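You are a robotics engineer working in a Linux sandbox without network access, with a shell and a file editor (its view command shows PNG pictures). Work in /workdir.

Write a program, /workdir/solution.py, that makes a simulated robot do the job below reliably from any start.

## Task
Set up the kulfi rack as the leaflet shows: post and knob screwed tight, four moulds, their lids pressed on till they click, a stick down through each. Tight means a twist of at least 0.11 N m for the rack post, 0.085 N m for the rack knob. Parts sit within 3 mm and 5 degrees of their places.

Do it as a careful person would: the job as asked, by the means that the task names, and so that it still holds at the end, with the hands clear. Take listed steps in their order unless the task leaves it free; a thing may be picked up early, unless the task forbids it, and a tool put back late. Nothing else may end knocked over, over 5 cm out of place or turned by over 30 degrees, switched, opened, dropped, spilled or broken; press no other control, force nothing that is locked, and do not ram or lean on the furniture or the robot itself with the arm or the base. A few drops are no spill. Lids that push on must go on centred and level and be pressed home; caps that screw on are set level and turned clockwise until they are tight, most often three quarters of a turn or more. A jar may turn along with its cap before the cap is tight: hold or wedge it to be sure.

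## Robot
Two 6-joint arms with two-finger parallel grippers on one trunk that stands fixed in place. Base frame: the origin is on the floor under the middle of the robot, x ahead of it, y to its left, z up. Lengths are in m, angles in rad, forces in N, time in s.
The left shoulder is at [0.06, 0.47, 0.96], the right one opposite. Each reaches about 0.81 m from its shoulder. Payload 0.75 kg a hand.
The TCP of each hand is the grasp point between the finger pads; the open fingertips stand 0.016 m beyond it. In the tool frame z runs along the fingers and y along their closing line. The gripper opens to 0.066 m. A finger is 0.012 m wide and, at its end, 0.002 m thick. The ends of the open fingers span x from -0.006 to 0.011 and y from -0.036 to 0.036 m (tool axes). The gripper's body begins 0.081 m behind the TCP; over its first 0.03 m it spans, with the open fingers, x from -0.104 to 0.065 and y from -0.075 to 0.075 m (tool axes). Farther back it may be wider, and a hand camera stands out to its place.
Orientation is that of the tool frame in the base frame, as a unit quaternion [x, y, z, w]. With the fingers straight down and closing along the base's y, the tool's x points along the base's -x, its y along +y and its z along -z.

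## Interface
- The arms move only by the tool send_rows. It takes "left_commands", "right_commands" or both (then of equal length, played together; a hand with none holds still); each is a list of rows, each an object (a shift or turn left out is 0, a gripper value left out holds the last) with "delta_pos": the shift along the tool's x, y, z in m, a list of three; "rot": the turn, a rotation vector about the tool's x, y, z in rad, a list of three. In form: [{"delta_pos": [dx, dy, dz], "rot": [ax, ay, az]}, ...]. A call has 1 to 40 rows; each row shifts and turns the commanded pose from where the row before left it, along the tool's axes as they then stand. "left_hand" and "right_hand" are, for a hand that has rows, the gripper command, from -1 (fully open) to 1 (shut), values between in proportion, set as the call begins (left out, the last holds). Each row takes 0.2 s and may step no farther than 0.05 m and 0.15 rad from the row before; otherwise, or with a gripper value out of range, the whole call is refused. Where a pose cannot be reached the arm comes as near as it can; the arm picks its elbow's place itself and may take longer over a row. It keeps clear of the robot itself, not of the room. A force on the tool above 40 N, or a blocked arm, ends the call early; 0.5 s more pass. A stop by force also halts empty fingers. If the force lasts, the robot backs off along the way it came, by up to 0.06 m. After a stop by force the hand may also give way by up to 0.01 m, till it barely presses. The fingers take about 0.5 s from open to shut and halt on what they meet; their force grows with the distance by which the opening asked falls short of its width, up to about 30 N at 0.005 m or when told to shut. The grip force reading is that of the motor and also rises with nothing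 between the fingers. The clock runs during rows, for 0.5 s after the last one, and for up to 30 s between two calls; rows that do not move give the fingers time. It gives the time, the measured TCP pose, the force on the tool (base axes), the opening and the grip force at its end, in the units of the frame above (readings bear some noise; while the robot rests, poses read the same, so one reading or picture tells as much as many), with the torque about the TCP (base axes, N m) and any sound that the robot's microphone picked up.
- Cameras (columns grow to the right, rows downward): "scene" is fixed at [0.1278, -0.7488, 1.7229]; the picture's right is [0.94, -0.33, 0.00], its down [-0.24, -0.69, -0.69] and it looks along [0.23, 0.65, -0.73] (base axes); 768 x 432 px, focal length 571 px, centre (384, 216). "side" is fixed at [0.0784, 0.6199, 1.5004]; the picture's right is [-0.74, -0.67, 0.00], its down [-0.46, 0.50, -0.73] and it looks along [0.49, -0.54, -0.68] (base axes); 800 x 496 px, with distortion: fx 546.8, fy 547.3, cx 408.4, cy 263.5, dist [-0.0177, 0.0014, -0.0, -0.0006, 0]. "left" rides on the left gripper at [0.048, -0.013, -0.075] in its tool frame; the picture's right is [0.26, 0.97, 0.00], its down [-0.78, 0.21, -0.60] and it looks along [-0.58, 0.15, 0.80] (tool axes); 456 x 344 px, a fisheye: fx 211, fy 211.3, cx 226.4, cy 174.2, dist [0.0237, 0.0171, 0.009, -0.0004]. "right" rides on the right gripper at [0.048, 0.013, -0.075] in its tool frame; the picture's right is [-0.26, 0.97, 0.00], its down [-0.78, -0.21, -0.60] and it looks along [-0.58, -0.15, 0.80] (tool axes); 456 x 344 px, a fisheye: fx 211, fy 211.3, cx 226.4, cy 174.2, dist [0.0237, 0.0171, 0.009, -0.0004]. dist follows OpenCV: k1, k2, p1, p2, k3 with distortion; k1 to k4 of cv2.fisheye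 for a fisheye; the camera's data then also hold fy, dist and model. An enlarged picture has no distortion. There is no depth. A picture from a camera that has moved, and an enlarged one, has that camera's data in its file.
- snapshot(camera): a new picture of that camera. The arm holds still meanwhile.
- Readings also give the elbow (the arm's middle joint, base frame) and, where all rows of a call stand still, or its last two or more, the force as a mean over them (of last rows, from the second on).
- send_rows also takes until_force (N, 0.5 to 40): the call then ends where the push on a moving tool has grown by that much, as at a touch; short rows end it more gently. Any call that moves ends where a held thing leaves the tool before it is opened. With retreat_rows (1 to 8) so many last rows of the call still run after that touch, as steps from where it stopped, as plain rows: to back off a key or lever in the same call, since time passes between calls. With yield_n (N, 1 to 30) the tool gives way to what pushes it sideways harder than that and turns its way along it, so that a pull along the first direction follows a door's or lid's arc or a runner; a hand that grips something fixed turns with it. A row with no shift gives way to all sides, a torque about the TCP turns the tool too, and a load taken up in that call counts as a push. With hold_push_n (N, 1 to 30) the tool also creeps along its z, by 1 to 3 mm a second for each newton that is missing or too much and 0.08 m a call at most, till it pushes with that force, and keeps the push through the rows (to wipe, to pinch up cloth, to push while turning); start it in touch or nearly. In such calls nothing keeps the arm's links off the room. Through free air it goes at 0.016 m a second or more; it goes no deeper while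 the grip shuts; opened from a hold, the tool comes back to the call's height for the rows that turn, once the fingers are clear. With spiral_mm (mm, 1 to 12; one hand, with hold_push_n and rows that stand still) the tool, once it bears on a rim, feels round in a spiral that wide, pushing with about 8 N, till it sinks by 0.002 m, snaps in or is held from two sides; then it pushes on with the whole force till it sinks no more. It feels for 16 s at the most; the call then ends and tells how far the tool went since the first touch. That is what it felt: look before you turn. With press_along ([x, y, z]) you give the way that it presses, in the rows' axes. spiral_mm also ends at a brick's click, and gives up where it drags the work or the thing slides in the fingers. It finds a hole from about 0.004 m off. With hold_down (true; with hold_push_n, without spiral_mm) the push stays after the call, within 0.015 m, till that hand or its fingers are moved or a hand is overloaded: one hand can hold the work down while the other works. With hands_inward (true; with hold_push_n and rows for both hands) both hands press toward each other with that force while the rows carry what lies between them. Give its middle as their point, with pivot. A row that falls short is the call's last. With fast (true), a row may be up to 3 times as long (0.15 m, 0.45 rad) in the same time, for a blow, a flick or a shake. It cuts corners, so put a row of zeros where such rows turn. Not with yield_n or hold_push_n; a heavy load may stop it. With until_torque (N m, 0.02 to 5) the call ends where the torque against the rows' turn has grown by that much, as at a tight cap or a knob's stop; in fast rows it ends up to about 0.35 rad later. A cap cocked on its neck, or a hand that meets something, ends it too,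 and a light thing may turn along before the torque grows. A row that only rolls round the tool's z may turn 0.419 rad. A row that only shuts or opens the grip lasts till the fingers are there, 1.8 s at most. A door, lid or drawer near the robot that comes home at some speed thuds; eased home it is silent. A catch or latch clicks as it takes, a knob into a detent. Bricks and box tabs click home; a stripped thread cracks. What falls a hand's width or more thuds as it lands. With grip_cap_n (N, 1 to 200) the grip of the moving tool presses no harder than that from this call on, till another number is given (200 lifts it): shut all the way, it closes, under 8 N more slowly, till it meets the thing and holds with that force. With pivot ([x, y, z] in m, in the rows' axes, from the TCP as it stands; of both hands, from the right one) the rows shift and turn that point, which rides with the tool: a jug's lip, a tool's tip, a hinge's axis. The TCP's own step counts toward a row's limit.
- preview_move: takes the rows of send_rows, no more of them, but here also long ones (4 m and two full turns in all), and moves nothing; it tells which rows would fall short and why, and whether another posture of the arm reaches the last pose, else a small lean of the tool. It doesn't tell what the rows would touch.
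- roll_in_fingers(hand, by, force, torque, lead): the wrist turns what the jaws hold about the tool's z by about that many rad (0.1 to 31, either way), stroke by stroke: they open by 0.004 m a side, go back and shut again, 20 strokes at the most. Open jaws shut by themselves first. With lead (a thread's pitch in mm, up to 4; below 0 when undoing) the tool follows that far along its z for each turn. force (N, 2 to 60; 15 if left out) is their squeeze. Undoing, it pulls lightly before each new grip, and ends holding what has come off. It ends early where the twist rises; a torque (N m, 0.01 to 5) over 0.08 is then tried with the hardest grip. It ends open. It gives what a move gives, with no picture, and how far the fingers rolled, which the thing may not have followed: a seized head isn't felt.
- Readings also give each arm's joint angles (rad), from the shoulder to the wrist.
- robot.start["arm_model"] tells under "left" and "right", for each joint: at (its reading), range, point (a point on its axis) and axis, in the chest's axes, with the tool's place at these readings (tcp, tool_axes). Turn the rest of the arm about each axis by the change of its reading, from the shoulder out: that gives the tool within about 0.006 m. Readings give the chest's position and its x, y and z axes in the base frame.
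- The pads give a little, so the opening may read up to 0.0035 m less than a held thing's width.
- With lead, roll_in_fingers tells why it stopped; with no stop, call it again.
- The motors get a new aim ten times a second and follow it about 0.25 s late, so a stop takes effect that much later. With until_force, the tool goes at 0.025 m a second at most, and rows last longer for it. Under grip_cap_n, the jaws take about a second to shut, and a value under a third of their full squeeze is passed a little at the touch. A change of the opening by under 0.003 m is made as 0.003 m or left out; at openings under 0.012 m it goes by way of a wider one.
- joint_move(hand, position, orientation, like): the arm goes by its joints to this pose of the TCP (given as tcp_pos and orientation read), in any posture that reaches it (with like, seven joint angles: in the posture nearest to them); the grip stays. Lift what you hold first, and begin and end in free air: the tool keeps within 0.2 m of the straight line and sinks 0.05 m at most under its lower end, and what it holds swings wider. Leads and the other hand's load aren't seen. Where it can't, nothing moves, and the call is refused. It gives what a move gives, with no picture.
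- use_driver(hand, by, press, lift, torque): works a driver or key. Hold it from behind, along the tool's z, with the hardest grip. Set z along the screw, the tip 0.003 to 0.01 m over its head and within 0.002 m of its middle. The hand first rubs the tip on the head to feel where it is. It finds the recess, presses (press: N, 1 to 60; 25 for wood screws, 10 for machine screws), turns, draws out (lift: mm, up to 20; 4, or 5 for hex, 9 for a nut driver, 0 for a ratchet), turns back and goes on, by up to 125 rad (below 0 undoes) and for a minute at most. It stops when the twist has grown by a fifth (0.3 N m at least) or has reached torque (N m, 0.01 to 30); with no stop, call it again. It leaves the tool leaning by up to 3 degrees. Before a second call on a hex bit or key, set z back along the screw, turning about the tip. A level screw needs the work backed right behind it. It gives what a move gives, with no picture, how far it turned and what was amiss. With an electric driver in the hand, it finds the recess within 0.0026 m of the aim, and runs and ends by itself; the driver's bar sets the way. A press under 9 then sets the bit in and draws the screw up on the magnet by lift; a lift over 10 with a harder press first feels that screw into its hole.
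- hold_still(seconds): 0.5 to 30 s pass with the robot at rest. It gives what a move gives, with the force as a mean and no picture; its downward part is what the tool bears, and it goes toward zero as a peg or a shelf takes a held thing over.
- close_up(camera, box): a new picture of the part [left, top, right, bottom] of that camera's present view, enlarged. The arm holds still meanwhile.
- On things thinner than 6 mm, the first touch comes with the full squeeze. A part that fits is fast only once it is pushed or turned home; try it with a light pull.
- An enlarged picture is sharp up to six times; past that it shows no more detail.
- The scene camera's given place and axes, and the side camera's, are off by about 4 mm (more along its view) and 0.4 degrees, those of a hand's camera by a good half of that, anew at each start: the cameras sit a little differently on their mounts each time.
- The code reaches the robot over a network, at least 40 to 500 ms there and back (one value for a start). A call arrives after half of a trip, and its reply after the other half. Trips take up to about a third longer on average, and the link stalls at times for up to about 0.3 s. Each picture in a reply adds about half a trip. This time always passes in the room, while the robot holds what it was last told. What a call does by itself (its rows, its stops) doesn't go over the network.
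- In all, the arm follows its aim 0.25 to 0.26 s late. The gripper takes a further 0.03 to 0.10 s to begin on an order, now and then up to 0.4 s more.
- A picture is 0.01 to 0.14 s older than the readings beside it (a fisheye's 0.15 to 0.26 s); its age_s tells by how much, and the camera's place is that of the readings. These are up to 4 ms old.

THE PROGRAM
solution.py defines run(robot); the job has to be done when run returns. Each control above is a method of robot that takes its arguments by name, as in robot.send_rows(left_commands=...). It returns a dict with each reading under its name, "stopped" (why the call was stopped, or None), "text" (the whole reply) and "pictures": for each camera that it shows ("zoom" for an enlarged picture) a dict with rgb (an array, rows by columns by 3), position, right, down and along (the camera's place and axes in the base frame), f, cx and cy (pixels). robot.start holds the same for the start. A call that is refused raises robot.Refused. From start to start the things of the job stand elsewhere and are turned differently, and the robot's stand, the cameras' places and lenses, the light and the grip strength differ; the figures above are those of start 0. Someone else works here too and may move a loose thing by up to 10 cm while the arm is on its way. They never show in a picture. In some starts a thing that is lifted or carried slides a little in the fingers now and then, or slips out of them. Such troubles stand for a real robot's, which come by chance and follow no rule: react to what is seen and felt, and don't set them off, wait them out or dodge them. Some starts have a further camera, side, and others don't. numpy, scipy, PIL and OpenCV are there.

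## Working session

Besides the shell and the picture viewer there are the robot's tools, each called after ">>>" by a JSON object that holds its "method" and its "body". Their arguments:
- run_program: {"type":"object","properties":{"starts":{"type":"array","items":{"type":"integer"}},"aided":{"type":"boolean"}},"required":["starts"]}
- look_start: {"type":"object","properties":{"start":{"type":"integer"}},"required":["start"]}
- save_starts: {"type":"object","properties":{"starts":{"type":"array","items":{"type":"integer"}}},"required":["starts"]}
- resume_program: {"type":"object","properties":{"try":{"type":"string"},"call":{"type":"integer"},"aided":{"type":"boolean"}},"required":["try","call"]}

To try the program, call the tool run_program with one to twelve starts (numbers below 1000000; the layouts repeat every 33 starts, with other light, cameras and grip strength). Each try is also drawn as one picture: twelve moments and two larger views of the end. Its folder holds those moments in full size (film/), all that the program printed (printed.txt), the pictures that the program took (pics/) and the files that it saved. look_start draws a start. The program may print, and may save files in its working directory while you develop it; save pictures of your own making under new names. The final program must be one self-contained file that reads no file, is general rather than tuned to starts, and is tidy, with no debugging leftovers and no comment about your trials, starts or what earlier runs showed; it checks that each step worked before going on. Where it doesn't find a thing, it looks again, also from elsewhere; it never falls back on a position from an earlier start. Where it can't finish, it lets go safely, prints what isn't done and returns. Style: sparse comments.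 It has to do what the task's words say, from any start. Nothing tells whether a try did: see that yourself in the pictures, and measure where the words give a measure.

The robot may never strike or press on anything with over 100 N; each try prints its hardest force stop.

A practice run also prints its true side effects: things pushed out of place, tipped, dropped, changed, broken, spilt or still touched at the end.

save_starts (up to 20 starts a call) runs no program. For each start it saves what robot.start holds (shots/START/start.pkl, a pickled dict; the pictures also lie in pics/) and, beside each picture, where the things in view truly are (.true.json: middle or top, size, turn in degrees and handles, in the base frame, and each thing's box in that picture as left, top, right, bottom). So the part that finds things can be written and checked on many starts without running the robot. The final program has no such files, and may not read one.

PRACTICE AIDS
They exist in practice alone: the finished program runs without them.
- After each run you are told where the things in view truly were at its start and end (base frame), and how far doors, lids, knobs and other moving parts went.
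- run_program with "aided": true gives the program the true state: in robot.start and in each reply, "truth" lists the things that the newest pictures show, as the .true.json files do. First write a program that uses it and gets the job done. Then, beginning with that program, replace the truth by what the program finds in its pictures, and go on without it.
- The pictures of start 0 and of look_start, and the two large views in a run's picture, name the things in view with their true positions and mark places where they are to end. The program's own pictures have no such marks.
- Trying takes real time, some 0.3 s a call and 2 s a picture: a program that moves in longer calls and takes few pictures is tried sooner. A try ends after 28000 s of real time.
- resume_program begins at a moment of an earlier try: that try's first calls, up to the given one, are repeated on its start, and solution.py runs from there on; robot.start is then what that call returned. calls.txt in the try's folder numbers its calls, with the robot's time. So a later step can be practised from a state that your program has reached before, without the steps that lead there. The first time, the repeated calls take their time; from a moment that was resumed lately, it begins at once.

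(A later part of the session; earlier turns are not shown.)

```bash
cd /workdir; cat -n dev/vis.py
```

```text
     1	from collections import namedtuple
     2	from functools import lru_cache, partial
     3	from itertools import product
     4	
     5	import numpy as np
     6	import cv2
     7	from scipy.ndimage import gaussian_filter1d, maximum_filter1d
     8	from scipy.spatial import ConvexHull
     9	from scipy.spatial.transform import Rotation
    10	
    11	X, Y, Z = np.eye(3)
    12	
    13	
    14	def unit(v):
    15	    v = np.asarray(v, float)
    16	    return v / (np.linalg.norm(v, axis=-1, keepdims=True) + 1e-12)
    17	
    18	
    19	def rot(v):
    20	    return Rotation.from_rotvec(v).as_matrix()
    21	
    22	
    23	def rotvec(R):
    24	    return Rotation.from_matrix(R).as_rotvec()
    25	
    26	
    27	def swing(a, b):
    28	    """The shortest turn that takes direction a to direction b."""
    29	    n = np.cross(unit(a), unit(b))
    30	    return rot(unit(n) * np.arctan2(np.linalg.norm(n), unit(a) @ unit(b)))
    31	
    32	
    33	class Trouble(Exception):
    34	    pass
    35	
    36	
    37	class Pose:
    38	    def __init__(self, p=(0, 0, 0), R=np.eye(3)):
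    39	        self.p, self.R = np.array(p, float), np.array(R, float)
    40	
    41	    def __matmul__(self, other):
    42	        if isinstance(other, Pose):
    43	            return Pose(self @ other.p, self.R @ other.R)
    44	        return np.asarray(other, float) @ self.R.T + self.p
    45	
    46	    @property
    47	    def inv(self):
    48	        return Pose(-self.p @ self.R, self.R.T)
    49	
    50	    @property
    51	    def z(self):
    52	        return self.R[:, 2]
    53	
    54	    def shifted(self, d):
    55	        return Pose(self.p + d, self.R)
    56	
    57	    def lifted(self, height):
    58	        """Raised across its y axis, so that open fingers come off what lies between them."""
    59	        return self.shifted(unit(Z - self.R[:, 1] * self.R[2, 1]) * height)
    60	
    61	    def twisted(self, t):
    62	        return Pose(self.p + t[:3], rot(t[3:]) @ self.R)
    63	
    64	    def twist_to(self, other):
    65	        return np.r_[other.p - self.p, rotvec(other.R @ self.R.T)]
    66	
    67	    def toward(self, other, share):
    68	        return self.twisted(share * self.twist_to(other))
    69	
    70	
    71	# ---------------------------------------------------------------- shapes
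    72	
    73	OTHER, GREEN, STEEL, WOOD, PINK, BLACK, BAMBOO = range(7)
    74	# log(R/G), log(B/G) and weighted log brightness, all against the green board
    75	TINT = np.array([[.15, .08, 0], [0, 0, 0], [.11, .11, 0], [.32, -.18, -.04], [.56, .29, -.04], [.11, .11, -.38],
    76	                 [.29, -.32, -.06]])
    77	
    78	
    79	def ring(z, r, at=(0, 0)):
    80	    a = np.linspace(0, 2 * np.pi, int(np.clip(r * 6000 + .4, 24, 130)), endpoint=False)
    81	    return (np.c_[at[0] + r * np.cos(a), at[1] + r * np.sin(a), 0 * a + z],
    82	            np.c_[-np.sin(a), np.cos(a), 0 * a])
    83	
    84	
    85	def segment(a, b):
    86	    n = int(np.clip(np.linalg.norm(b - a) / .001 + .4, 3, 200))
    87	    return a + (b - a) * ((np.arange(n) + .5) / n)[:, None], np.tile(unit(b - a), (n, 1))
    88	
    89	
    90	def joined(lines):
    91	    return [np.vstack(part) for part in zip(*lines)]
    92	
    93	
    94	class Cone:
    95	    """A frustum along z."""
    96	
    97	    def __init__(self, stuff, z0, z1, r0, r1=None, at=(0, 0)):
    98	        self.stuff, self.z0, self.z1, self.r0, self.r1 = stuff, z0, z1, r0, r1 or r0
    99	        self.at, self.slope = np.array([*at, 0]), (self.r1 - r0) / (z1 - z0)
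   100	        self.rims = [ring(z0, r0, at), ring(z1, self.r1, at)]
   101	        self.centre, self.radius = self.at + Z * (z0 + z1) / 2, np.hypot((z1 - z0) / 2, max(r0, self.r1))
   102	        rings = np.linspace([z0, r0], [z1, self.r1], min(int((z1 - z0) / .005), 30) + 2)
   103	        self.points = np.vstack([ring(z, r, at)[0][::6] for z, r in rings])
   104	
   105	    def edges(self, eye):
   106	        e = eye - self.at
   107	        c = (self.r0 + self.slope * (e[2] - self.z0)) / (np.hypot(e[0], e[1]) + 1e-9)
   108	        lines = list(self.rims)
   109	        for side in (-1, 1) if abs(c) < 1 else ():
   110	            a = np.arctan2(e[1], e[0]) + side * np.arccos(c)
   111	            u = np.array([np.cos(a), np.sin(a), 0])
   112	            lines.append(segment(self.at + u * self.r0 + Z * self.z0, self.at + u * self.r1 + Z * self.z1))
   113	        return joined(lines)
   114	
   115	    def hit(self, eye, d):
   116	        e = eye - self.at
   117	        ta, tb = (self.z0 - e[2]) / d[:, 2], (self.z1 - e[2]) / d[:, 2]
   118	        t0, t1 = np.maximum(np.minimum(ta, tb), 0), np.maximum(ta, tb)
   119	        r, dr = self.r0 + self.slope * (e[2] - self.z0), self.slope * d[:, 2]
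   120	        a, b, c = (d[:, :2] ** 2).sum(1) - dr ** 2, d[:, :2] @ e[:2] - r * dr, e[:2] @ e[:2] - r * r
   121	        disc = b * b - a * c
   122	        t = (-b - np.sqrt(np.abs(disc))) / (a + 1e-15)
   123	        t = np.where((disc > 0) & (t > t0), t, np.inf)
   124	        t = np.where((a * t0 + 2 * b) * t0 + c < 0, t0, t)
   125	        return np.where(t < t1, t, np.inf)
   126	
   127	    def gap(self, P):
   128	        P = P - self.at
   129	        z = np.clip(P[:, 2], self.z0, self.z1)
   130	        out = np.c_[np.hypot(P[:, 0], P[:, 1]) - self.r0 - self.slope * (z - self.z0),
   131	                    np.maximum(self.z0 - P[:, 2], P[:, 2] - self.z1)]
   132	        return np.linalg.norm(np.maximum(out, 0), axis=1) + np.minimum(out.max(1), 0)
   133	
   134	
   135	class Hull:
   136	    """A convex solid; with holes, a thin plate in the xy plane."""
   137	
   138	    def __init__(self, stuff, points, holes=(), bore=0.):
   139	        self.stuff, self.holes, self.bore = stuff, np.array(holes).reshape(-1, 2), bore
   140	        hull = ConvexHull(points)
   141	        self.planes, P = np.unique(hull.equations.round(7), axis=0), hull.points
   142	        creases = {tuple(sorted(np.delete(hull.simplices[i], k))) for i, near in enumerate(hull.neighbors)
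   143	                   for k, j in enumerate(near) if hull.equations[i, :3] @ hull.equations[j, :3] < .95}
   144	        lines = [segment(P[i], P[j]) for i, j in sorted(creases)]
   145	        lines += [ring(z, bore, at) for at in self.holes for z in (P[:, 2].min(), P[:, 2].max())]
   146	        self.lines, self.centre = joined(lines), (P.min(0) + P.max(0)) / 2
   147	        self.radius, self.points = np.linalg.norm(P - self.centre, axis=1).max(), np.vstack([P, self.lines[0][::5]])
   148	
   149	    def edges(self, eye):
   150	        return self.lines
   151	
   152	    def hit(self, eye, d):
   153	        rate = d @ self.planes[:, :3].T + 1e-12
   154	        t = -(self.planes[:, :3] @ eye + self.planes[:, 3]) / rate
   155	        t0, t1 = np.where(rate < 0, t, 0).max(1), np.where(rate > 0, t, np.inf).min(1)
   156	        solid = (t0 < t1) & (t1 > 0)
   157	        for at in self.holes:
   158	            solid &= np.maximum(*(np.linalg.norm(eye[:2] + s[:, None] * d[:, :2] - at, axis=1)
   159	                                  for s in (t0, t1))) > self.bore
   160	        return np.where(solid, t0, np.inf)
   161	
   162	    def gap(self, P):
   163	        gap = (P @ self.planes[:, :3].T + self.planes[:, 3]).max(1)
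   164	        for at in self.holes:
   165	            gap = np.maximum(gap, self.bore - np.linalg.norm(P[:, :2] - at, axis=1))
   166	        return gap
   167	
   168	
   169	def box(stuff, xs, ys, zs, **holes):
   170	    return Hull(stuff, [(x, y, z) for x in xs for y in ys for z in zs], **holes)
   171	
   172	
   173	class Body:
   174	    """Pieces at a pose, which may ride on another body."""
   175	    lost = False
   176	
   177	    def __init__(self, name, pieces, pose=Pose(), carrier=None):
   178	        self.name, self.pieces, self.local, self.carrier = name, pieces, pose, carrier
   179	
   180	    @property
   181	    def pose(self):
   182	        return self.carrier.pose @ self.local if self.carrier else self.local
   183	
   184	    @pose.setter
   185	    def pose(self, pose):
   186	        self.local = self.carrier.pose.inv @ pose if self.carrier else pose
   187	
   188	    def ride(self, carrier):
   189	        pose, self.carrier = self.pose, carrier
   190	        self.pose = pose
   191	
   192	    def follows(self, other):
   193	        return self is other or bool(self.carrier) and self.carrier.follows(other)
   194	
   195	    def at(self, pose):
   196	        return Body(self.name, self.pieces, pose)
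   197	
   198	    @property
   199	    def points(self):
   200	        return self.pose @ np.vstack([piece.points for piece in self.pieces])
   201	
   202	
   203	class Obstacles:
   204	    def __init__(self, bodies):
   205	        self.pieces = [(body.pose.inv, piece, body.pose @ piece.points) for body in bodies for piece in body.pieces]
   206	        self.names = [body.name for body in bodies for _ in body.pieces]  #D
   207	        self.centres = np.array([body.pose @ piece.centre for body in bodies for piece in body.pieces])
   208	        self.radii = np.array([piece.radius for _, piece, _ in self.pieces])
   209	
   210	    def gap(self, bodies, enough=.02, least=-1):
   211	        """The clearance of the bodies; it is only worked out between least and enough."""
   212	        gap = enough
   213	        for body in bodies:
   214	            centres = body.pose @ [piece.centre for piece in body.pieces]
   215	            radii, back = np.array([piece.radius for piece in body.pieces]), body.pose.inv
   216	            rough = np.linalg.norm(self.centres[:, None] - centres, axis=2) - self.radii[:, None] - radii
   217	            for i in np.flatnonzero(rough.min(1) < gap):
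   218	                into, other, points = self.pieces[i]
   219	                near = [p for p, g in zip(body.pieces, other.gap(into @ centres) - radii) if g < gap]
   220	                if near:
   221	                    found = other.gap(into @ (body.pose @ np.vstack([p.points for p in near]))).min()
   222	                    if other.radius < .15:
   223	                        found = min(found, *(p.gap(back @ points).min() for p in near))
   224	                    if found < gap: self.nearest = self.names[i]  #D
   225	                    gap = min(gap, found)
   226	                    if gap < least:
   227	                        return gap
   228	        return gap
   229	
   230	
   231	def cast(bodies, eye, rays):
   232	    """Distance, material and body index of what each ray meets first."""
   233	    far, stuff, which = np.full(len(rays), 9.), np.full(len(rays), OTHER), np.full(len(rays), -1)
   234	    for i, body in enumerate(bodies):
   235	        back = body.pose.inv
   236	        e, d = back @ eye, rays @ back.R.T + 1e-12
   237	        for piece in body.pieces:
   238	            c = piece.centre - e
   239	            near = np.flatnonzero(c @ c - (d @ c) ** 2 < piece.radius ** 2)
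   240	            if len(near):
   241	                t = piece.hit(e, d[near])
   242	                first = t < far[near]
   243	                near = near[first]
   244	                far[near], stuff[near], which[near] = t[first], piece.stuff, i
   245	    return far, stuff, which
   246	
   247	
   248	# ---------------------------------------------------------------- pictures
   249	
   250	class View:
   251	    def __init__(self, pic):
   252	        axes = np.array([pic['right'], pic['down'], pic['along']], float).T
   253	        self.read = Pose(pic['position'], Rotation.from_matrix(axes).as_matrix())
   254	        self.f = np.array([pic['f'], pic.get('fy', pic['f'])])
   255	        self.c = np.array([pic['cx'], pic['cy']]) - .5
   256	        self.fisheye = pic.get('model') == 'fisheye'
   257	        k = np.array(pic.get('dist', np.zeros(4)), float)
   258	        self.k = np.r_[k[3::-1] if self.fisheye else k[1::-1], 1]
   259	        self.rgb = cv2.GaussianBlur(np.asarray(pic['rgb'], np.float32), (0, 0), .6)
   260	        self.size = np.array(self.rgb.shape[1::-1])
   261	        L = np.log(self.rgb + 10)
   262	        self.tint = np.dstack([L[..., 0] - L[..., 1], L[..., 2] - L[..., 1], .3 * L[..., 1]])
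   263	        greenish = (self.tint[..., :2] @ [1, .75] < -.13) & (self.tint[..., 0] < .03) & (self.rgb[..., 1] > 90)
   264	        self.board = np.median(self.tint[greenish], 0) if greenish.sum() > 200 else np.array([-.1, -.2, 1.55])
   265	
   266	    def px(self, Q):
   267	        """Pixels of points given in the camera's frame."""
   268	        r = np.hypot(Q[..., 0], Q[..., 1]) + 1e-12
   269	        t = np.arctan2(r, Q[..., 2])
   270	        t = np.minimum(t, 1.7) if self.fisheye else np.tan(np.minimum(t, 1.2))
   271	        return Q[..., :2] * (t * np.polyval(self.k, t * t) / r)[..., None] * self.f + self.c
   272	
   273	    def rays(self, uv):
   274	        n = (np.asarray(uv, float) - self.c) / self.f
   275	        t = d = np.hypot(n[..., 0], n[..., 1]) + 1e-12
   276	        for _ in range(10):
   277	            t = .4 * t + .6 * d / np.polyval(self.k, t * t)
   278	        t = t if self.fisheye else np.arctan(t)
   279	        return np.concatenate([n * (np.sin(t) / d)[..., None], np.cos(t)[..., None]], -1)
   280	
   281	    def shows(self, uv, margin=2):
   282	        inside = ((uv >= margin) & (uv < self.size - 1 - margin)).all(-1)
   283	        return inside & (np.linalg.norm(uv - self.c, axis=-1) < 236) if self.fisheye else inside
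   284	
   285	    def likeness(self, uv, stuff):
   286	        """How much the picture looks like that material at these pixels, from 0 to 1."""
   287	        u, v = np.clip(np.round(uv), 0, self.size - 1).astype(int).T
   288	        tint = np.minimum(self.tint[v, u] - self.board, [1, 1, 0])
   289	        if stuff == BAMBOO:
   290	            return np.clip(tint @ [-4.6, -8, 0], 0, 1) * np.clip(tint[:, 0] / .12, 0, 1)
   291	        worth = np.exp(-(((tint[:, None] - TINT[GREEN:BAMBOO]) * [1, 1, .6]) ** 2).sum(2) / .005) + 1e-300
   292	        return worth[:, stuff - 1] / worth.sum(1)
   293	
   294	    def sample(self, image, uv):
   295	        return cv2.remap(image, uv.astype(np.float32), None, cv2.INTER_CUBIC, borderMode=cv2.BORDER_REPLICATE)
   296	
   297	
   298	class Outline:
   299	    """The visible outlines of some bodies in one view, and the picture's edges across them."""
   300	    STEP = .5
   301	
   302	    def __init__(self, view, camera, bodies, traced, reach):
   303	        eye, found = camera.p, []
   304	        for i in traced:
   305	            body = bodies[i]
   306	            P, T = joined([piece.edges(body.pose.inv @ eye) for piece in body.pieces])
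   307	            found.append((body.pose @ P, T @ body.pose.R.T, np.full((len(P), 1), i)))
   308	        P, T, owner = joined(found)
   309	        Q = camera.inv @ P
   310	        uv = view.px(Q)
   311	        keep = np.flatnonzero(view.shows(uv, 4))
   312	        keep = keep[cast(bodies, eye, unit(P[keep] - eye))[0] > np.linalg.norm(Q[keep], axis=1) - .001]
   313	        along = view.px(Q[keep] + 1e-5 * T[keep] @ camera.R) - uv[keep]
   314	        normal = unit(along)[:, ::-1] * [1, -1]
   315	        (da, a, ia), (db, b, ib) = (cast(bodies, eye, view.rays(uv[keep] + s * normal) @ camera.R.T) for s in (-.4, .4))
   316	        outline = ((ia != ib) | (a != b) | (np.abs(da - db) > .005)) & ~((a == BLACK) & (b == BLACK))
   317	        chosen = np.flatnonzero(outline)
   318	        chosen = chosen[np.unique((uv[keep][chosen] // 3) @ [1, 4096], return_index=True)[1]]
   319	        keep, normal = keep[chosen], normal[chosen]
   320	        a, b = (cast(bodies, eye, view.rays(uv[keep] + s * normal) @ camera.R.T)[1] for s in (-2, 2))
   321	        clear = (a == BLACK) | (b == BLACK)
   322	        clear = ~clear | np.array([bodies[i].pieces[0].stuff == BLACK for i in owner[keep, 0]], bool)
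   323	        keep, normal, a, b = keep[clear], normal[clear], a[clear], b[clear]
   324	        self.P, self.owner, self.uv = P[keep], owner[keep, 0], uv[keep]
   325	        self.keep = keep  #D
   326	        # pixels across the outline for each metre that a point moves
   327	        self.gain = np.stack([((view.px(Q[keep] + 1e-6 * e) - self.uv) * normal).sum(1) for e in camera.R], 1) * 1e6
   328	        self.offsets = np.arange(-reach - 2, reach + 2.1, self.STEP)
   329	        if not len(keep):
   330	            self.score = self.place = np.zeros((0, len(self.offsets)))
   331	            return
   332	        grid = self.uv[:, None] + self.offsets[:, None] * normal[:, None]
   333	        side = normal[:, None, ::-1] * [1, -1]
   334	        rgb, tint = (sum(view.sample(image, grid + s * side) for s in (-1, 0, 1)) / 3 for image in (view.rgb, view.tint))
   335	        slope = np.linalg.norm(np.gradient(rgb, self.STEP, axis=1), axis=2)
   336	        before, after = np.roll(slope, 1, 1), np.roll(slope, -1, 1)
   337	        peak = (slope > before) & (slope >= after) & view.shows(grid)
   338	        peak[:, :4] = peak[:, -4:] = False
   339	        self.place = self.offsets + self.STEP * .5 * peak * (after - before) / (np.abs(before + after - 2 * slope) + 1e-6)
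   340	        expected = TINT[a] - TINT[b]
   341	        match = ((np.roll(tint, 4, 1) - np.roll(tint, -4, 1)) @ expected[..., None])[..., 0]
   342	        match = np.clip(1.05 * match / ((expected ** 2).sum(1)[:, None] + 1e-9), 0, 1)
   343	        match[(a == b) | (a == OTHER) | (b == OTHER)] = .5
   344	        match = np.maximum(match, .5 * ((a == STEEL) | (b == STEEL))[:, None])
   345	        strength = slope / (rgb.mean(2) + 40)
   346	        self.score = peak * match * strength ** 2 / (strength ** 2 + .05 ** 2)
   347	
   348	
   349	class Fit:
   350	    """Refines poses against the edges in some shots, each a (view, camera, bodies); a camera is a Body without pieces.
   351	
   352	    free maps cameras and bodies, carriers first, to matrices whose columns are the twists of one standard deviation.
   353	    """
   354	
   355	    def __init__(self, shots, free, traced):
   356	        self.shots, self.free, (_, self.camera, self.bodies) = shots, free, shots[0]
   357	        self.traced = [i for i, body in enumerate(self.bodies) if body in traced]
   358	        self.origin = {body: body.local for body in free}
   359	        ends = np.cumsum([0] + [A.shape[1] for A in free.values()])
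   360	        self.span = {body: slice(*ends[i:i + 2]) for i, body in enumerate(free)}
   361	        self.x, self.cov = np.zeros(ends[-1]), np.eye(ends[-1])
   362	        self.search()
   363	        for reach, blurs in ((7, (3, 2, 1.5)), (4, (1.5, 1, .8)), (3, (.9, .7, .6))):
   364	            self.trace(reach)
   365	            self.settle(blurs)
   366	
   367	    def place(self, x):
   368	        self.x = x
   369	        for body, A in self.free.items():
   370	            body.local = self.origin[body]
   371	            body.pose = body.pose.twisted(A @ x[self.span[body]])
   372	
   373	    def trace(self, reach):
   374	        outlines = [Outline(view, camera.pose, bodies, self.traced, reach) for view, camera, bodies in self.shots]
   375	        self.outlines = outlines  #D
   376	        P, gain, self.owner, self.score, self.where = (np.concatenate([getattr(outline, name) for outline in outlines])
   377	                                                       for name in ('P', 'gain', 'owner', 'score', 'place'))
   378	        self.shot = np.repeat(range(len(outlines)), [len(outline.P) for outline in outlines])
   379	        self.offsets, self.J = outlines[0].offsets, np.zeros((len(P), len(self.x)))
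   380	        for body, A in self.free.items():
   381	            sign = (np.array([other.follows(body) for other in self.bodies], float)[self.owner]
   382	                    - np.array([camera is body for _, camera, _ in self.shots])[self.shot])
   383	            self.J[:, self.span[body]] = sign[:, None] * np.c_[gain, np.cross(P - body.pose.p, gain)] @ A
   384	
   385	    def search(self):
   386	        self.trace(1)
   387	        if len(self.J) < 8:
   388	            return
   389	        spread = np.percentile(np.linalg.norm(self.J, axis=1), 80)
   390	        if spread < 1.2:
   391	            return
   392	        self.trace(int(min(3.5 * spread + 3, 60)))
   393	        pick = np.arange(0, len(self.J), 1 + len(self.J) // 400)
   394	        J, rng = self.J[pick], np.random.default_rng(0)
   395	        mean, cov = np.zeros(len(self.x)), 1.5 * np.eye(len(self.x))
   396	        for blur in np.geomspace(max(spread / 3, 1.5), 1.5, 5) / Outline.STEP:
   397	            field = gaussian_filter1d(maximum_filter1d(self.score[pick], 2 * int(blur) + 1, axis=1), blur / 2, axis=1)
   398	            field[:, [0, -1]] = field.mean(1, keepdims=True)
   399	            tries = rng.multivariate_normal(mean, cov, 1500)
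   400	            cell = np.clip((tries @ J.T - self.offsets[0]) / Outline.STEP + .5, 0, len(self.offsets) - 1).astype(int)
   401	            worth = field[np.arange(len(J)), cell].mean(1) - .004 * (tries ** 2).sum(1)
   402	            best = tries[np.argsort(-worth)[:40]]
   403	            mean, cov = best[:12].mean(0), 1.5 * np.atleast_2d(np.cov(best.T)) + 1e-6 * np.eye(len(mean))
   404	        self.place(mean)
   405	
   406	    def settle(self, blurs):
   407	        step = np.zeros(len(self.x))
   408	        for blur in np.repeat(blurs, 3):
   409	            miss = self.where - (self.J @ step)[:, None]
   410	            w = self.score ** 2 * np.exp(-.5 * (miss / blur) ** 2)
   411	            miss = (w * miss).sum(1) / (w.sum(1) + 1e-12)
   412	            weight = w.sum(1) / (w.sum(1) + .08)
   413	            Jw = self.J.T * weight / (1.6 * blur) ** 2
   414	            self.cov = np.linalg.inv(Jw @ self.J + np.eye(len(step)))
   415	            step = step + self.cov @ (Jw @ miss - self.x - step)
   416	        self.weight = weight
   417	        self.miss = miss  #D
   418	        self.place(self.x + step)
   419	
   420	    def seen(self, body):
   421	        """The share of the body's outline that the pictures bear out."""
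   422	        weights = [self.weight[(self.owner == self.bodies.index(body)) & (self.shot == i)] for i in range(len(self.shots))]
   423	        return np.mean([mine.sum() / (len(mine) + 4) for mine in weights])
   424	
   425	    def belies(self, body, least):
   426	        return (self.owner == self.bodies.index(body)).sum() > 40 and self.seen(body) < least
   427	
   428	    def covariance(self, body):
   429	        A, s = self.free[body], self.span[body]
   430	        return A @ self.cov[s, s] @ A.T
   431	
   432	
   433	class Sight(namedtuple('Sight', 'view camera hands')):
   434	    """A view with its camera's pose and the robot's own parts as they stood."""
   435	
   436	    def find(self, P, bodies, steep=-1):
   437	        """Which of the points are in sight, with the sine of the look down at them at least steep, and their pixels."""
   438	        uv, way = self.view.px(self.camera.inv @ P), P - self.camera.p
   439	        i = np.flatnonzero(self.view.shows(uv) & (unit(way) @ -Z > steep))
   440	        i = i[cast(bodies + self.hands, self.camera.p, unit(way[i]))[0] > np.linalg.norm(way[i], axis=1)]
   441	        return i, uv[i]
   442	
   443	
   444	class Chart:
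   445	    """A grid over the bench on which the colours in some sights are gathered; the known bodies hide parts of it."""
   446	
   447	    def __init__(self, sights, bodies, origin, xs, ys, cell=.003, steep=.4):
   448	        self.sights, self.bodies, self.cell, self.origin, self.steep, self.layers = sights, bodies, cell, origin, steep, {}
   449	        self.grid = np.stack(np.meshgrid(np.arange(*xs, cell), np.arange(*ys, cell), [0.], indexing='ij'), -1)[:, :, 0]
   450	
   451	    def layer(self, height, stuff):
   452	        """The likeness to a material at that height, and whether it could be seen."""
   453	        if (height, stuff) not in self.layers:
   454	            P = self.origin @ (self.grid.reshape(-1, 3) + Z * height)
   455	            total, weight = np.zeros((2, len(P)))
   456	            for sight in self.sights:
   457	                i, uv = sight.find(P, self.bodies, self.steep)
   458	                behind = cast(self.bodies + sight.hands, sight.camera.p, unit(P[i] - sight.camera.p))[1]
   459	                new = np.linalg.norm(TINT[behind] - TINT[stuff], axis=1) > .06
   460	                i, uv = i[new], uv[new]
   461	                near = np.linalg.norm(P[i] - sight.camera.p, axis=1) ** -3
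   462	                total[i] += sight.view.likeness(uv, stuff) * near
   463	                weight[i] += near
   464	            self.layers[height, stuff] = [a.reshape(self.grid.shape[:2]).astype(np.float32)
   465	                                          for a in (total / (weight + 1e-9), weight > 0)]
   466	        return self.layers[height, stuff]
   467	
   468	    def match(self, body, heights, rim):
   469	        """How well the body fits at each cell: its cross-sections have its colour, a rim round them has not."""
   470	        n = int((np.linalg.norm(body.points[:, :2], axis=1).max() + rim) / self.cell) + 1
   471	        P = np.mgrid[-n:n + 1, -n:n + 1, :1].reshape(3, -1).T * self.cell
   472	        score = 0
   473	        for height in heights:
   474	            gap = np.min([piece.gap(body.pose.inv @ (P + Z * height)) for piece in body.pieces], 0).reshape(2 * n + 1, -1)
   475	            for sign, kernel in (1, gap < .0005), (-1, (gap > .004) & (gap < rim)):
   476	                like, seen = (cv2.filter2D(image, -1, kernel / max(kernel.sum(), 1), borderType=cv2.BORDER_CONSTANT)
   477	                              for image in self.layer(height, body.pieces[0].stuff))
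   478	                score = score + sign * like / (seen * .7 + .3) / len(heights)
   479	        return score
   480	
   481	    def best(self, body, rests, heights, count=1, rim=.012):
   482	        """The best matches as (score, pose) for a body that rests in one of these ways, no two in one place."""
   483	        scores, found = np.array([self.match(body.at(rest), heights, rim) for rest in rests]), []
   484	        for _ in range(count):
   485	            k, i, j = np.unravel_index(scores.argmax(), scores.shape)
   486	            found.append((scores[k, i, j], self.origin @ rests[k].shifted(self.grid[i, j])))
   487	            scores[:, np.linalg.norm(self.grid - self.grid[i, j], axis=2) < .042] = -1
   488	        return found
```

```bash
cd /workdir; cat -n dev/mdl.py; cat -n dev/arm.py; cat -n dev/plan.py
```

```text
     1	def turned(stuff, *steps):
     2	    """A lathed part from (z0, z1, r0[, r1]) in millimetres."""
     3	    return [Cone(stuff, *np.array(step) / 1000) for step in steps]
     4	
     5	
     6	BOARD_TOP, BOARD_HALF = .742, np.array([.18, .43])
     7	PLATE = .0967
     8	HOLES = [(i * .038, j * .038) for i in (-1, 1) for j in (-1, 1)]
     9	RACK = ([box(STEEL, (-.072, .072), (-.072, .072), (PLATE - .0025, PLATE), holes=HOLES, bore=.0214),
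    10	         box(STEEL, (-.072, .072), (-.072, .072), (0, .005)), Cone(STEEL, PLATE, .105, .0025)]
    11	        + [Cone(STEEL, .005, PLATE - .0025, .003, at=(i * .0665, j * .0665)) for i in (-1, 1) for j in (-1, 1)])
    12	POST = turned(STEEL, (0, 70.3, 6.55), (70.3, 73, 9, 11.2), (73, 97.5, 11.2), (97.5, 100, 11.2, 9.8), (100, 108.5, 2.5))
    13	KNOB = turned(BLACK, (0, 15, 9.9), (15, 25.5, 18), (25.5, 28.5, 18, 11), (28.5, 30, 11, 3))
    14	MOULD = turned(STEEL, (-82.8, 0, 8.1, 20.8), (0, 2.9, 26), (2.9, 14.4, 21.9))
    15	LID = turned(PINK, (0, 9.8, 25.3), (9.8, 14, 24.9), (14, 22.3, 7.3))
    16	STICK = turned(BAMBOO, (0, 135, 2.5))
    17	BOARD = [box(GREEN, (-.18, .18), (-.43, .43), (-.012, 0))]
    18	BLOCKS = [box(WOOD, (-.131, -.099), (.184, .216), (0, .03)), box(WOOD, (.095, .125), (-.3025, -.1625), (0, .04))]
    19	CRADLES = [box(WOOD, (u - .0045, u + .0045), (v - w, v + w), (0, h))
    20	           for v in .15 + .075 * np.arange(4) for u, w, h in ((-.003, .019, .026), (.0455, .024, .019))]
    21	# how the parts sit in the board's blocks and cradles
    22	STORES = dict(post=[Pose([-.115, .2, 0])], mould=[Pose([.0515, .15 + .075 * i, .033], swing(Z, X)) for i in range(4)],
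    23	              stick=[Pose([.11, -.18 - .035 * i, 0]) for i in range(4)])
    24	TABLE = [box(WOOD, (-.2, .42), (-.85, .47), (-.04, -.012))]
    25	BACKDROP = [Hull(OTHER, [(x, y, z) for x, z in ((.222, -.012), (.365, .255), (.42, .255), (.42, -.012)) for y in (-.13, .5)]),
    26	            Cone(OTHER, -.012, .21, .135, at=(.335, -.53)), box(OTHER, (.42, .5), (-1, 1), (-.1, 1))]
    27	STAND = [box(BLACK, (-.25, .183), (-.61, .61), (.78, .84))]
    28	
    29	
    30	def loft(sections, side=1, out=0):
    31	    """A black solid through the sections (z, x0, x1, y0, y1), in millimetres."""
    32	    return Hull(BLACK, [(x / 1000, side * (y + out) / 1000, z / 1000) for z, x0, x1, *ys in sections for x in (x0, x1) for y in ys])
    33	
    34	
    35	@lru_cache(None)
    36	def jaws(millimetres):
    37	    return [loft(sections, side, millimetres / 2) for sections in (TIPS, KNUCKLES) for side in (-1, 1)]
    38	
    39	
    40	def fingers(opening):
    41	    return jaws(round(opening * 4000) / 4)
    42	
    43	
    44	TIPS = (16.03, -1.35, 8.43, .06, 2.11), (-20, -14.12, 15.81, 3.54, 17.57)
    45	KNUCKLES = (-19, -15, 17, 3, 19), (-40, -23, 27, 5, 27), (-56, -29, 29, 6, 28), (-80, -29, 29, 6, 28)
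    46	PALM = [((-75, -22, 18, -75, 75), (-108, -33, 28, -75, 75)), ((-85, -38, 15, -22, 22), (-140, -38, 25, -22, 22)),
    47	        ((-93, -112, -62, -23, 23), (-135, -112, -30, -23, 23)), ((-72, 45, 67, 2, 24), (-100, 25, 67, 2, 24)),
    48	        ((-135, -40, 40, -40, 40), (-230, -40, 40, -40, 40))]
    49	LINK = turned(BLACK, (0, 300, 35))
     1	# ---------------------------------------------------------------- arms
     2	
     3	UPPER_ARM, FOREARM, HAND = .3059, .3, .1997
     4	WRIST_TO_TOOL = np.array([[0., 0, 1], [0, 1, 0], [-1, 0, 0]])
     5	WIDEST = .066
     6	
     7	
     8	def pointing(heading, tilt, roll=0.):
     9	    """Tool axes: fingers down, tipped forward toward the heading, rolled about themselves (degrees)."""
    10	    heading, tilt, roll = np.radians([heading, tilt, roll])
    11	    return about(2, heading) @ about(1, -tilt) @ np.diag([-1., 1, -1]) @ about(2, roll)
    12	
    13	
    14	def about(axis, a):
    15	    c, s = np.cos(a), np.sin(a)
    16	    return np.array([[1, 0, 0], [0, c, -s], [0, s, c]] if axis == 0 else
    17	                    [[c, 0, s], [0, 1, 0], [-s, 0, c]] if axis == 1 else [[c, -s, 0], [s, c, 0], [0, 0, 1]])
    18	
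    19	
    20	def beyond(value, limit, scale):
    21	    return (np.maximum(value - limit, 0) / scale) ** 2
    22	
    23	
    24	class Arm:
    25	    """One arm with its camera. Poses are true ones; the readings are corrected by a Kalman filter."""
    26	
    27	    # joint offsets, sag of four joints, camera mount, shift against the board, and what is left near the present pose
    28	    SPREAD = np.r_[.02, .02, .02, .05, .04, .05, .002, .003, .01, .01, [.003] * 3, [.004] * 3,
    29	                   .008, .008, .003, [.0008] * 3, [.002] * 3]
    30	
    31	    def __init__(self, robot, name):
    32	        self.robot, self.name = robot, name
    33	        model, chest = robot.start['arm_model'][name], np.array(robot.start['chest position'])
    34	        self.shoulder = chest + model['point'][1]
    35	        tool = Pose(chest + model['tcp'], Rotation.from_matrix(np.array(model['tool_axes']).T).as_matrix())
    36	        self.lens = View(robot.start['pictures'][name])
    37	        self.mount = tool.inv @ self.lens.read
    38	        self.palm = [loft(sections, np.sign(self.mount.p[1])) for sections in PALM]
    39	        self.state, self.cov = np.zeros(len(self.SPREAD)), np.diag(self.SPREAD ** 2)
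    40	        self.read, self.aim, self.shunned = tool, None, []
    41	        self.slack, self.side = np.zeros(6), np.zeros(6)
    42	        self.tool, self.part, self.clear = Body('tool', []), None, 0.
    43	        self.note(robot.start)
    44	
    45	    def joints(self, pose):
    46	        """Joint angles for a pose (the arm taken as straight where it is out of reach), and the wrist's distance."""
    47	        d = pose.p - HAND * pose.z - self.shoulder
    48	        far, heading = np.linalg.norm(d), np.arctan2(d[1], d[0])
    49	        bend = np.arccos(np.clip((far ** 2 - UPPER_ARM ** 2 - FOREARM ** 2) / (2 * UPPER_ARM * FOREARM), -1, 1))
    50	        lean = np.arctan2(np.hypot(d[0], d[1]), d[2]) - np.arctan2(FOREARM * np.sin(bend), UPPER_ARM + FOREARM * np.cos(bend))
    51	        M = (about(2, heading) @ about(1, lean + bend - np.pi / 2)).T @ pose.R @ WRIST_TO_TOOL.T
    52	        return np.array([heading, lean, bend, np.arctan2(M[1, 0], -M[2, 0]), np.arccos(np.clip(M[0, 0], -1, 1)),
    53	                         np.arctan2(M[0, 1], M[0, 2])]), far
    54	
    55	    def chain(self, q):
    56	        """The tool's pose, and a point on and the direction of each joint's axis."""
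    57	        R, p, points, axes = np.eye(3), self.shoulder, [], []
    58	        for a, axis, length in zip(q - [0, np.pi / 2, 0, 0, 0, 0], (2, 1, 1, 0, 1, 0), (0, UPPER_ARM, 0, FOREARM, 0, HAND)):
    59	            points.append(p)
    60	            axes.append(R[:, axis])
    61	            R = R @ about(axis, a)
    62	            p = p + length * R[:, 0]
    63	        return Pose(p, R @ WRIST_TO_TOOL), np.array(points), np.array(axes)
    64	
    65	    def strain(self, pose):
    66	        """What a pose costs for being near the arm's limits, or near one where it was stopped; infinite beyond the limits."""
    67	        q, far = self.joints(pose)
    68	        near = np.array([far, -far, q[1], abs(q[3]), -q[4], q[4], abs(q[5])])
    69	        if (near > [.597, -.2, 1.36, 2.7, -.25, 2.05, 2.85]).any():
    70	            return np.inf
    71	        stops = sum(np.linalg.norm(pose.p - bad.p) < .04 and np.trace(pose.R @ bad.R.T) > 2.85 for bad in self.shunned)
    72	        return beyond(near, [.55, -.3, 1.15, 1.5, -.6, 1.8, 1.6], [.025, .08, .15, 1.2, .3, .25, 1.2]).sum() + 2 * stops
    73	
    74	    def bodies(self, pose, opening):
    75	        """Fingertips, the rest of the hand, and the forearm."""
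    76	        elbow, wrist = self.chain(self.joints(pose)[0])[1][3:5]
    77	        return [Body('tips', fingers(opening)[:2], pose), Body('hand', fingers(opening)[2:] + self.palm, pose),
    78	                Body('forearm', LINK, Pose(elbow, swing(Z, wrist - elbow)))]
    79	
    80	    def loads(self, q):
    81	        tool, points, axes = self.chain(q)
    82	        weights = [(.8, (points[1] + points[2]) / 2), (.7, (points[2] + 2 * points[4]) / 3), (.75, tool @ [-.02, 0, -.1])]
    83	        moments = np.array([9.81 * sum(m * (c - points[j]) for m, c in weights[min(j - 1, 2):]) for j in range(1, 5)])
    84	        return moments[:, 0] * axes[1:5, 1] - moments[:, 1] * axes[1:5, 0]
    85	
    86	    def corrected(self, read, state):
    87	        q = self.joints(read)[0]
    88	        true = self.chain(q + state[:6] + np.r_[0, state[6:10] * self.loads(q), 0])[0]
    89	        return (true @ (self.chain(q)[0].inv @ read)).shifted(state[16:19]).twisted(state[19:])
    90	
    91	    def eye(self, state):
    92	        return self.mount.twisted(state[10:16])
    93	
    94	    @property
    95	    def pose(self):
    96	        return self.tool.pose
    97	
    98	    def as_read(self, pose):
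    99	        read = pose
   100	        for _ in range(4):
   101	            read = read.twisted(self.corrected(read, self.state).twist_to(pose))
   102	        return read
   103	
   104	    def camera(self):
   105	        """The camera's pose, and how it hangs on the filter's state."""
   106	        states = self.state + np.eye(len(self.state) + 1, len(self.state), -1) * 1e-5
   107	        at = [self.corrected(self.read, s) @ self.eye(s) for s in states]
   108	        return at[0], np.array([at[0].twist_to(other) for other in at[1:]]).T / 1e-5
   109	
   110	    def learn(self, H, change, cov):
   111	        """Takes over a picture's estimate: H @ state has changed by so much and now has this covariance."""
   112	        before = H @ self.cov @ H.T
   113	        gain = self.cov @ H.T @ np.linalg.inv(before)
   114	        self.state = self.state + gain @ change
   115	        self.cov = self.cov - gain @ (before - cov) @ gain.T
   116	        self.tool.pose = self.corrected(self.read, self.state)
   117	
   118	    def take(self, read):
   119	        moved = self.read.twist_to(read)
   120	        way = np.linalg.norm(moved[:3]) / .15 + np.linalg.norm(moved[3:]) / .8
   121	        kept = np.r_[np.ones(19), np.full(6, np.exp(-way))]
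   122	        self.state, self.read, self.angles = self.state * kept, read, self.joints(read)[0]
   123	        self.cov = self.cov * np.outer(kept, kept) + np.diag((1 - kept ** 2) * self.SPREAD ** 2)
   124	        self.cov[16:18, 16:18] += np.eye(2) * .0003 ** 2
   125	        self.tool.pose = self.corrected(read, self.state)
   126	
   127	    def note(self, reply):
   128	        self.reply, n = reply, self.name
   129	        self.take(Pose(reply[n + '_tcp_pos'], Rotation.from_quat(reply[n + '_orientation']).as_matrix()))
   130	        self.opening, self.squeeze, self.force = reply[n + '_opening'], reply[n + '_grasp_force'], np.array(reply[n + '_force'])
   131	        return reply
   132	
   133	    def send(self, aims, opening=None, turn=.145):
   134	        """Commands a row for each aim, or more where the step is too long."""
   135	        grip = {} if opening is None else {self.name + '_hand': float(np.clip(1 - 2 * opening / WIDEST, -1, 1))}
   136	        rows = []
   137	        for aim in aims:
   138	            t = self.aim.twist_to(aim)
   139	            n = int(max(np.linalg.norm(t[:3]) / .048, np.linalg.norm(t[3:]) / turn)) + 1
   140	            rows += [{'delta_pos': (t[:3] / n @ self.aim.toward(aim, i / n).R).tolist(),
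   141	                      'rot': (t[3:] / n @ self.aim.R).tolist()} for i in range(n)]
   142	            self.aim = aim
   143	        aim, self.aim = self.aim, None
   144	        for i in range(0, len(rows), 40):
   145	            self.note(self.robot.send_rows(**{self.name + '_commands': rows[i:i + 40]}, **grip))
   146	            trace(self, aim, 'send', len(rows), opening is not None and f'open {opening:.3f}')  #D
   147	            if self.part and not self.holds(self.part):
   148	                raise Trouble(f'the {self.part.name} has left the fingers')
   149	            if self.reply['stopped'] or 'out of reach' in self.reply['text']:
   150	                self.shunned.append(self.pose)
   151	                raise Trouble(f'the {self.name} arm was stopped')
   152	        self.aim = aim
   153	
   154	    def holds(self, part):
   155	        return .2 * part.width < self.opening < part.width + .005
   156	
   157	    def torques(self, q, force):
   158	        tool, points, axes = self.chain(q)
   159	        return (axes * np.cross(tool.p - points, force)).sum(1)
   160	
   161	    def play(self, q, push=0):
   162	        """How far the command has to lead each joint against its load, and half the width of its dead band."""
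   163	        load = np.r_[0, self.loads(q), 0] - push
   164	        return (self.slack - [0, .004, 0, 0, 0, 0] - load * [0, .0032, .0013, .003, .009, 0],
   165	                [.0015, .005, .003, .002, .003, .002] + abs(load) * [0, .0018, .0006, 0, 0, 0])
   166	
   167	    def sync(self):
   168	        """Makes the commanded pose known again; where that is refused, the hand rises a little first."""
   169	        for _ in range(5):
   170	            if self.aim:
   171	                return
   172	            aim, like = self.chain(self.angles + self.play(self.angles)[0])[0], self.reply[self.name + '_joint angles']
   173	            try:
   174	                self.note(self.robot.joint_move(hand=self.name, position=aim.p.tolist(), like=like,
   175	                                                orientation=Rotation.from_matrix(aim.R).as_quat().tolist()))
   176	                self.aim, self.side = aim, np.zeros(6)
   177	            except self.robot.Refused:
   178	                self.note(self.robot.send_rows(**{self.name + '_commands': [{'delta_pos': (.02 * Z @ self.read.R).tolist()}]}))
   179	            trace(self, aim, 'sync', bool(self.aim))  #D
   180	        raise Trouble(f'the {self.name} arm is stuck')
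   181	
   182	    def follow(self, path, still=1, free=True, opening=None):
   183	        """Goes through joint angles as read, leading each joint by its friction, which it learns in free air."""
   184	        start = turning = self.angles
   185	        aims = []
   186	        for q in path:
   187	            sag, band = self.play(q)
   188	            self.side = np.where(abs(q - turning) > .0005 + .15 * band, np.sign(q - turning), self.side)
   189	            step = ((q - turning) * self.side > 0) * (q - turning)
   190	            turning = turning + step
   191	            self.slack *= np.exp(-np.linalg.norm(step[:3]) / 2)
   192	            aims.append(self.chain(q + sag + self.side * band)[0])
   193	        self.send(aims + aims[-1:] * still, opening)
   194	        miss = path[-1] - self.angles
   195	        friction(self, free, start, path[-1])  #D
   196	        if free and np.linalg.norm(self.chain(path[-1])[0].p - self.read.p) > .025:
   197	            raise Trouble(f'the {self.name} arm did not arrive')
   198	        if free:
   199	            moving = (miss * self.side > 0) | (abs(self.angles - start) > .003)
   200	            self.slack += np.clip([.35, .6, .5, .15, .3, .15] * miss * moving, -.008, .008)
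   201	
   202	    def press(self, pose, newtons):
   203	        """Leans toward a pose so as to push straight down there with about that force."""
   204	        q = self.joints(self.as_read(pose))[0]
   205	        push = self.torques(q, -Z * newtons)
   206	        sag, band = self.play(q, push)
   207	        self.side = np.where(abs(push) > .2, np.sign(push), self.side)
   208	        aim = self.chain(q + sag + self.side * band)[0]
   209	        self.send([self.aim.toward(aim, share) for share in (.25, .5, .75, 1, 1)])
   210	
   211	    def move(self, *poses, step=.004, **options):
   212	        """Goes in straight lines."""
   213	        reads = [self.read]
   214	        for goal in map(self.as_read, poses):
   215	            at, t = reads[-1], reads[-1].twist_to(goal)
   216	            n = int(max(np.linalg.norm(t[:3]) / step, np.linalg.norm(t[3:]) / .1)) + 1
   217	            reads += [at.twisted(t * (i + 1) / n) for i in range(n)]
   218	        self.follow([self.joints(read)[0] for read in reads[1:]], **options)
   219	
   220	    def sweep(self, *corners):
   221	        """Joint angles along straight lines between the corners, about a row apart."""
   222	        path = []
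   223	        for a, b in zip(corners, corners[1:]):
   224	            n = int(np.max(abs(b - a) / [.07, .07, .1, .13, .12, .14])) + 1
   225	            path += list(np.linspace(a, b, n + 1)[1:])
   226	        return path
   227	
   228	    def settle(self, pose, within=.001, height=.002):
   229	        for _ in range(3):
   230	            self.move(pose)
   231	            miss = self.pose.twist_to(pose)
   232	            if np.hypot(*miss[:2]) < within and abs(miss[2]) < height and np.linalg.norm(miss[3:]) < .02:
   233	                return
   234	
   235	    def roll(self, angle, step=.4, sink=0., press=0., opening=None):
   236	        """Sets the grip, goes in by press and turns the wrist alone, sinking for each radian; returns the angle made."""
   237	        n, before = int(abs(angle) / step) + 1, self.angles[5]
   238	        aims = [self.aim] * (opening is not None) * 5 + [self.aim @ Pose(Z * press)]
   239	        self.send(aims + [aims[-1] @ Pose(Z * sink * a, about(2, a)) for a in np.linspace(0, angle, n + 1)[1:]], opening, .41)
   240	        return self.angles[5] - before
   241	
   242	    def grip(self, opening):
   243	        self.send([self.aim] * 4, opening)
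   244	
   245	    def picture(self, focus=None):
   246	        """The camera's view, or the part of it around a focus (point, radius)."""
   247	        box = None
   248	        if focus:
   249	            Q = self.camera()[0].inv @ focus[0]
   250	            half = np.clip(self.lens.f[0] * focus[1] / np.linalg.norm(Q), 38, 150)
   251	            middle = np.clip(self.lens.px(Q), half, self.lens.size - half)
   252	            box = np.r_[middle - half, middle + half].astype(int).tolist()
   253	        reply = self.robot.close_up(camera=self.name, box=box) if box else self.robot.snapshot(camera=self.name)
   254	        view = View(reply['pictures']['zoom' if box else self.name])
   255	        self.take(view.read @ self.mount.inv)
   256	        record(self, reply['pictures']['zoom' if box else self.name], box, reply)  #D
   257	        return view
     1	# ---------------------------------------------------------------- planning
     2	
     3	class Room:
     4	    """What a hand has to keep clear of; the fingertips may come close to the things in floor."""
     5	
     6	    def __init__(self, bodies, floor):
     7	        self.all, self.floor = Obstacles(bodies), Obstacles([b for b in bodies if b in floor])
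     8	        self.rest = Obstacles([b for b in bodies if b not in floor])
     9	
    10	    def gap(self, arm, pose, opening, least=.002):
    11	        tips, *hand = arm.bodies(pose, opening)
    12	        gap = self.all.gap(hand, .014, least)
    13	        if gap > least:
    14	            gap = min(self.rest.gap([tips], gap, least), self.floor.gap([tips], .006) + .0085)
    15	        return gap
    16	
    17	    def best(self, arm, poses, opening, lifts=(0, .02, .05), extra=lambda pose: 0, limit=np.inf):
    18	        """The cheapest of the poses, counting the way down to it, and its cost."""
    19	        strains = [max(arm.strain(pose.lifted(h)) for h in (lifts[0], lifts[-1])) + extra(pose) for pose in poses]
    20	        found = None
    21	        for i in np.argsort(strains):
    22	            cost = strains[i]
    23	            for h in lifts:
    24	                if cost < limit:
    25	                    gap = self.gap(arm, poses[i].lifted(h), opening)
    26	                    cost = max(cost, strains[i] + beyond(-gap, -.014, .005) if gap > .003 else np.inf)
    27	            if cost < limit:
    28	                found, limit = poses[i], cost
    29	        return found, limit if found else np.inf
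    30	
    31	
    32	def route(arm, goal, bodies, opening):
    33	    """Joint angles on a free way to the goal."""
    34	    obstacles, ends = Obstacles(bodies), (arm.pose, goal)
    35	    first, last = (arm.joints(pose)[0] for pose in ends)
    36	
    37	    def gap(pose, least=-1):
    38	        load = [arm.part.at(pose @ arm.part.local)] if arm.part else []
    39	        return obstacles.gap(arm.bodies(pose, opening) + load, .045, least)
    40	
    41	    spare = [gap(pose) - .003 for pose in ends]
    42	    lift, fold, rng = np.eye(6)[1], np.array([0, -1, 1.2, 0, 0, 0]), np.random.default_rng(0)
    43	    ways = [(first - a * lift, last - b * lift) for a, b in ((0, 0), (.08, .08), (0, .16), (.16, 0), (.16, .16), (.28, .28))]
    44	    ways += [(first - a * lift, first - a * lift + b * fold, last - a * lift + b * fold, last - a * lift)
    45	             for a in (.1, .25) for b in (.3, .6)]
    46	    backs = [[arm.joints(end.shifted(d))[0] for d in (Z * .05 - end.z * .05, Z * .12 - end.z * .1)] for end in ends]
    47	    ways += [(a, b) for a in backs[0] for b in backs[1]] + [(*backs[0], *backs[1][::-1])]
    48	    for a, b, share in rng.uniform(0, [.3, .3, 1], (25, 3)):
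    49	        middle = first + share * (last - first) - .3 * lift + rng.normal(0, [.25, .2, .3, .2, .3, .2])
    50	        ways.append((first - a * lift, np.clip(middle, [-2, -.9, .3, -2.7, .25, -2.8], [2, 1.3, 2.5, 2.7, 2.05, 2.8]), last - b * lift))
    51	    for (margin, growth), way in product(((.04, .3), (.02, .15), (.01, .03))[not arm.part:], ways):
    52	        path = arm.sweep(first, *way, last)
    53	        for q in sorted(path, key=lambda q: rng.random()):
    54	            pose = arm.chain(q)[0]
    55	            need = min(margin, *(s + growth * np.linalg.norm(pose.p - end.p) for s, end in zip(spare, ends)))
    56	            if gap(pose, need) < need:
    57	                break
    58	        else:
    59	            return path
    60	    log('no way', spare, obstacles.nearest, first, last)  #D
    61	    return None
```

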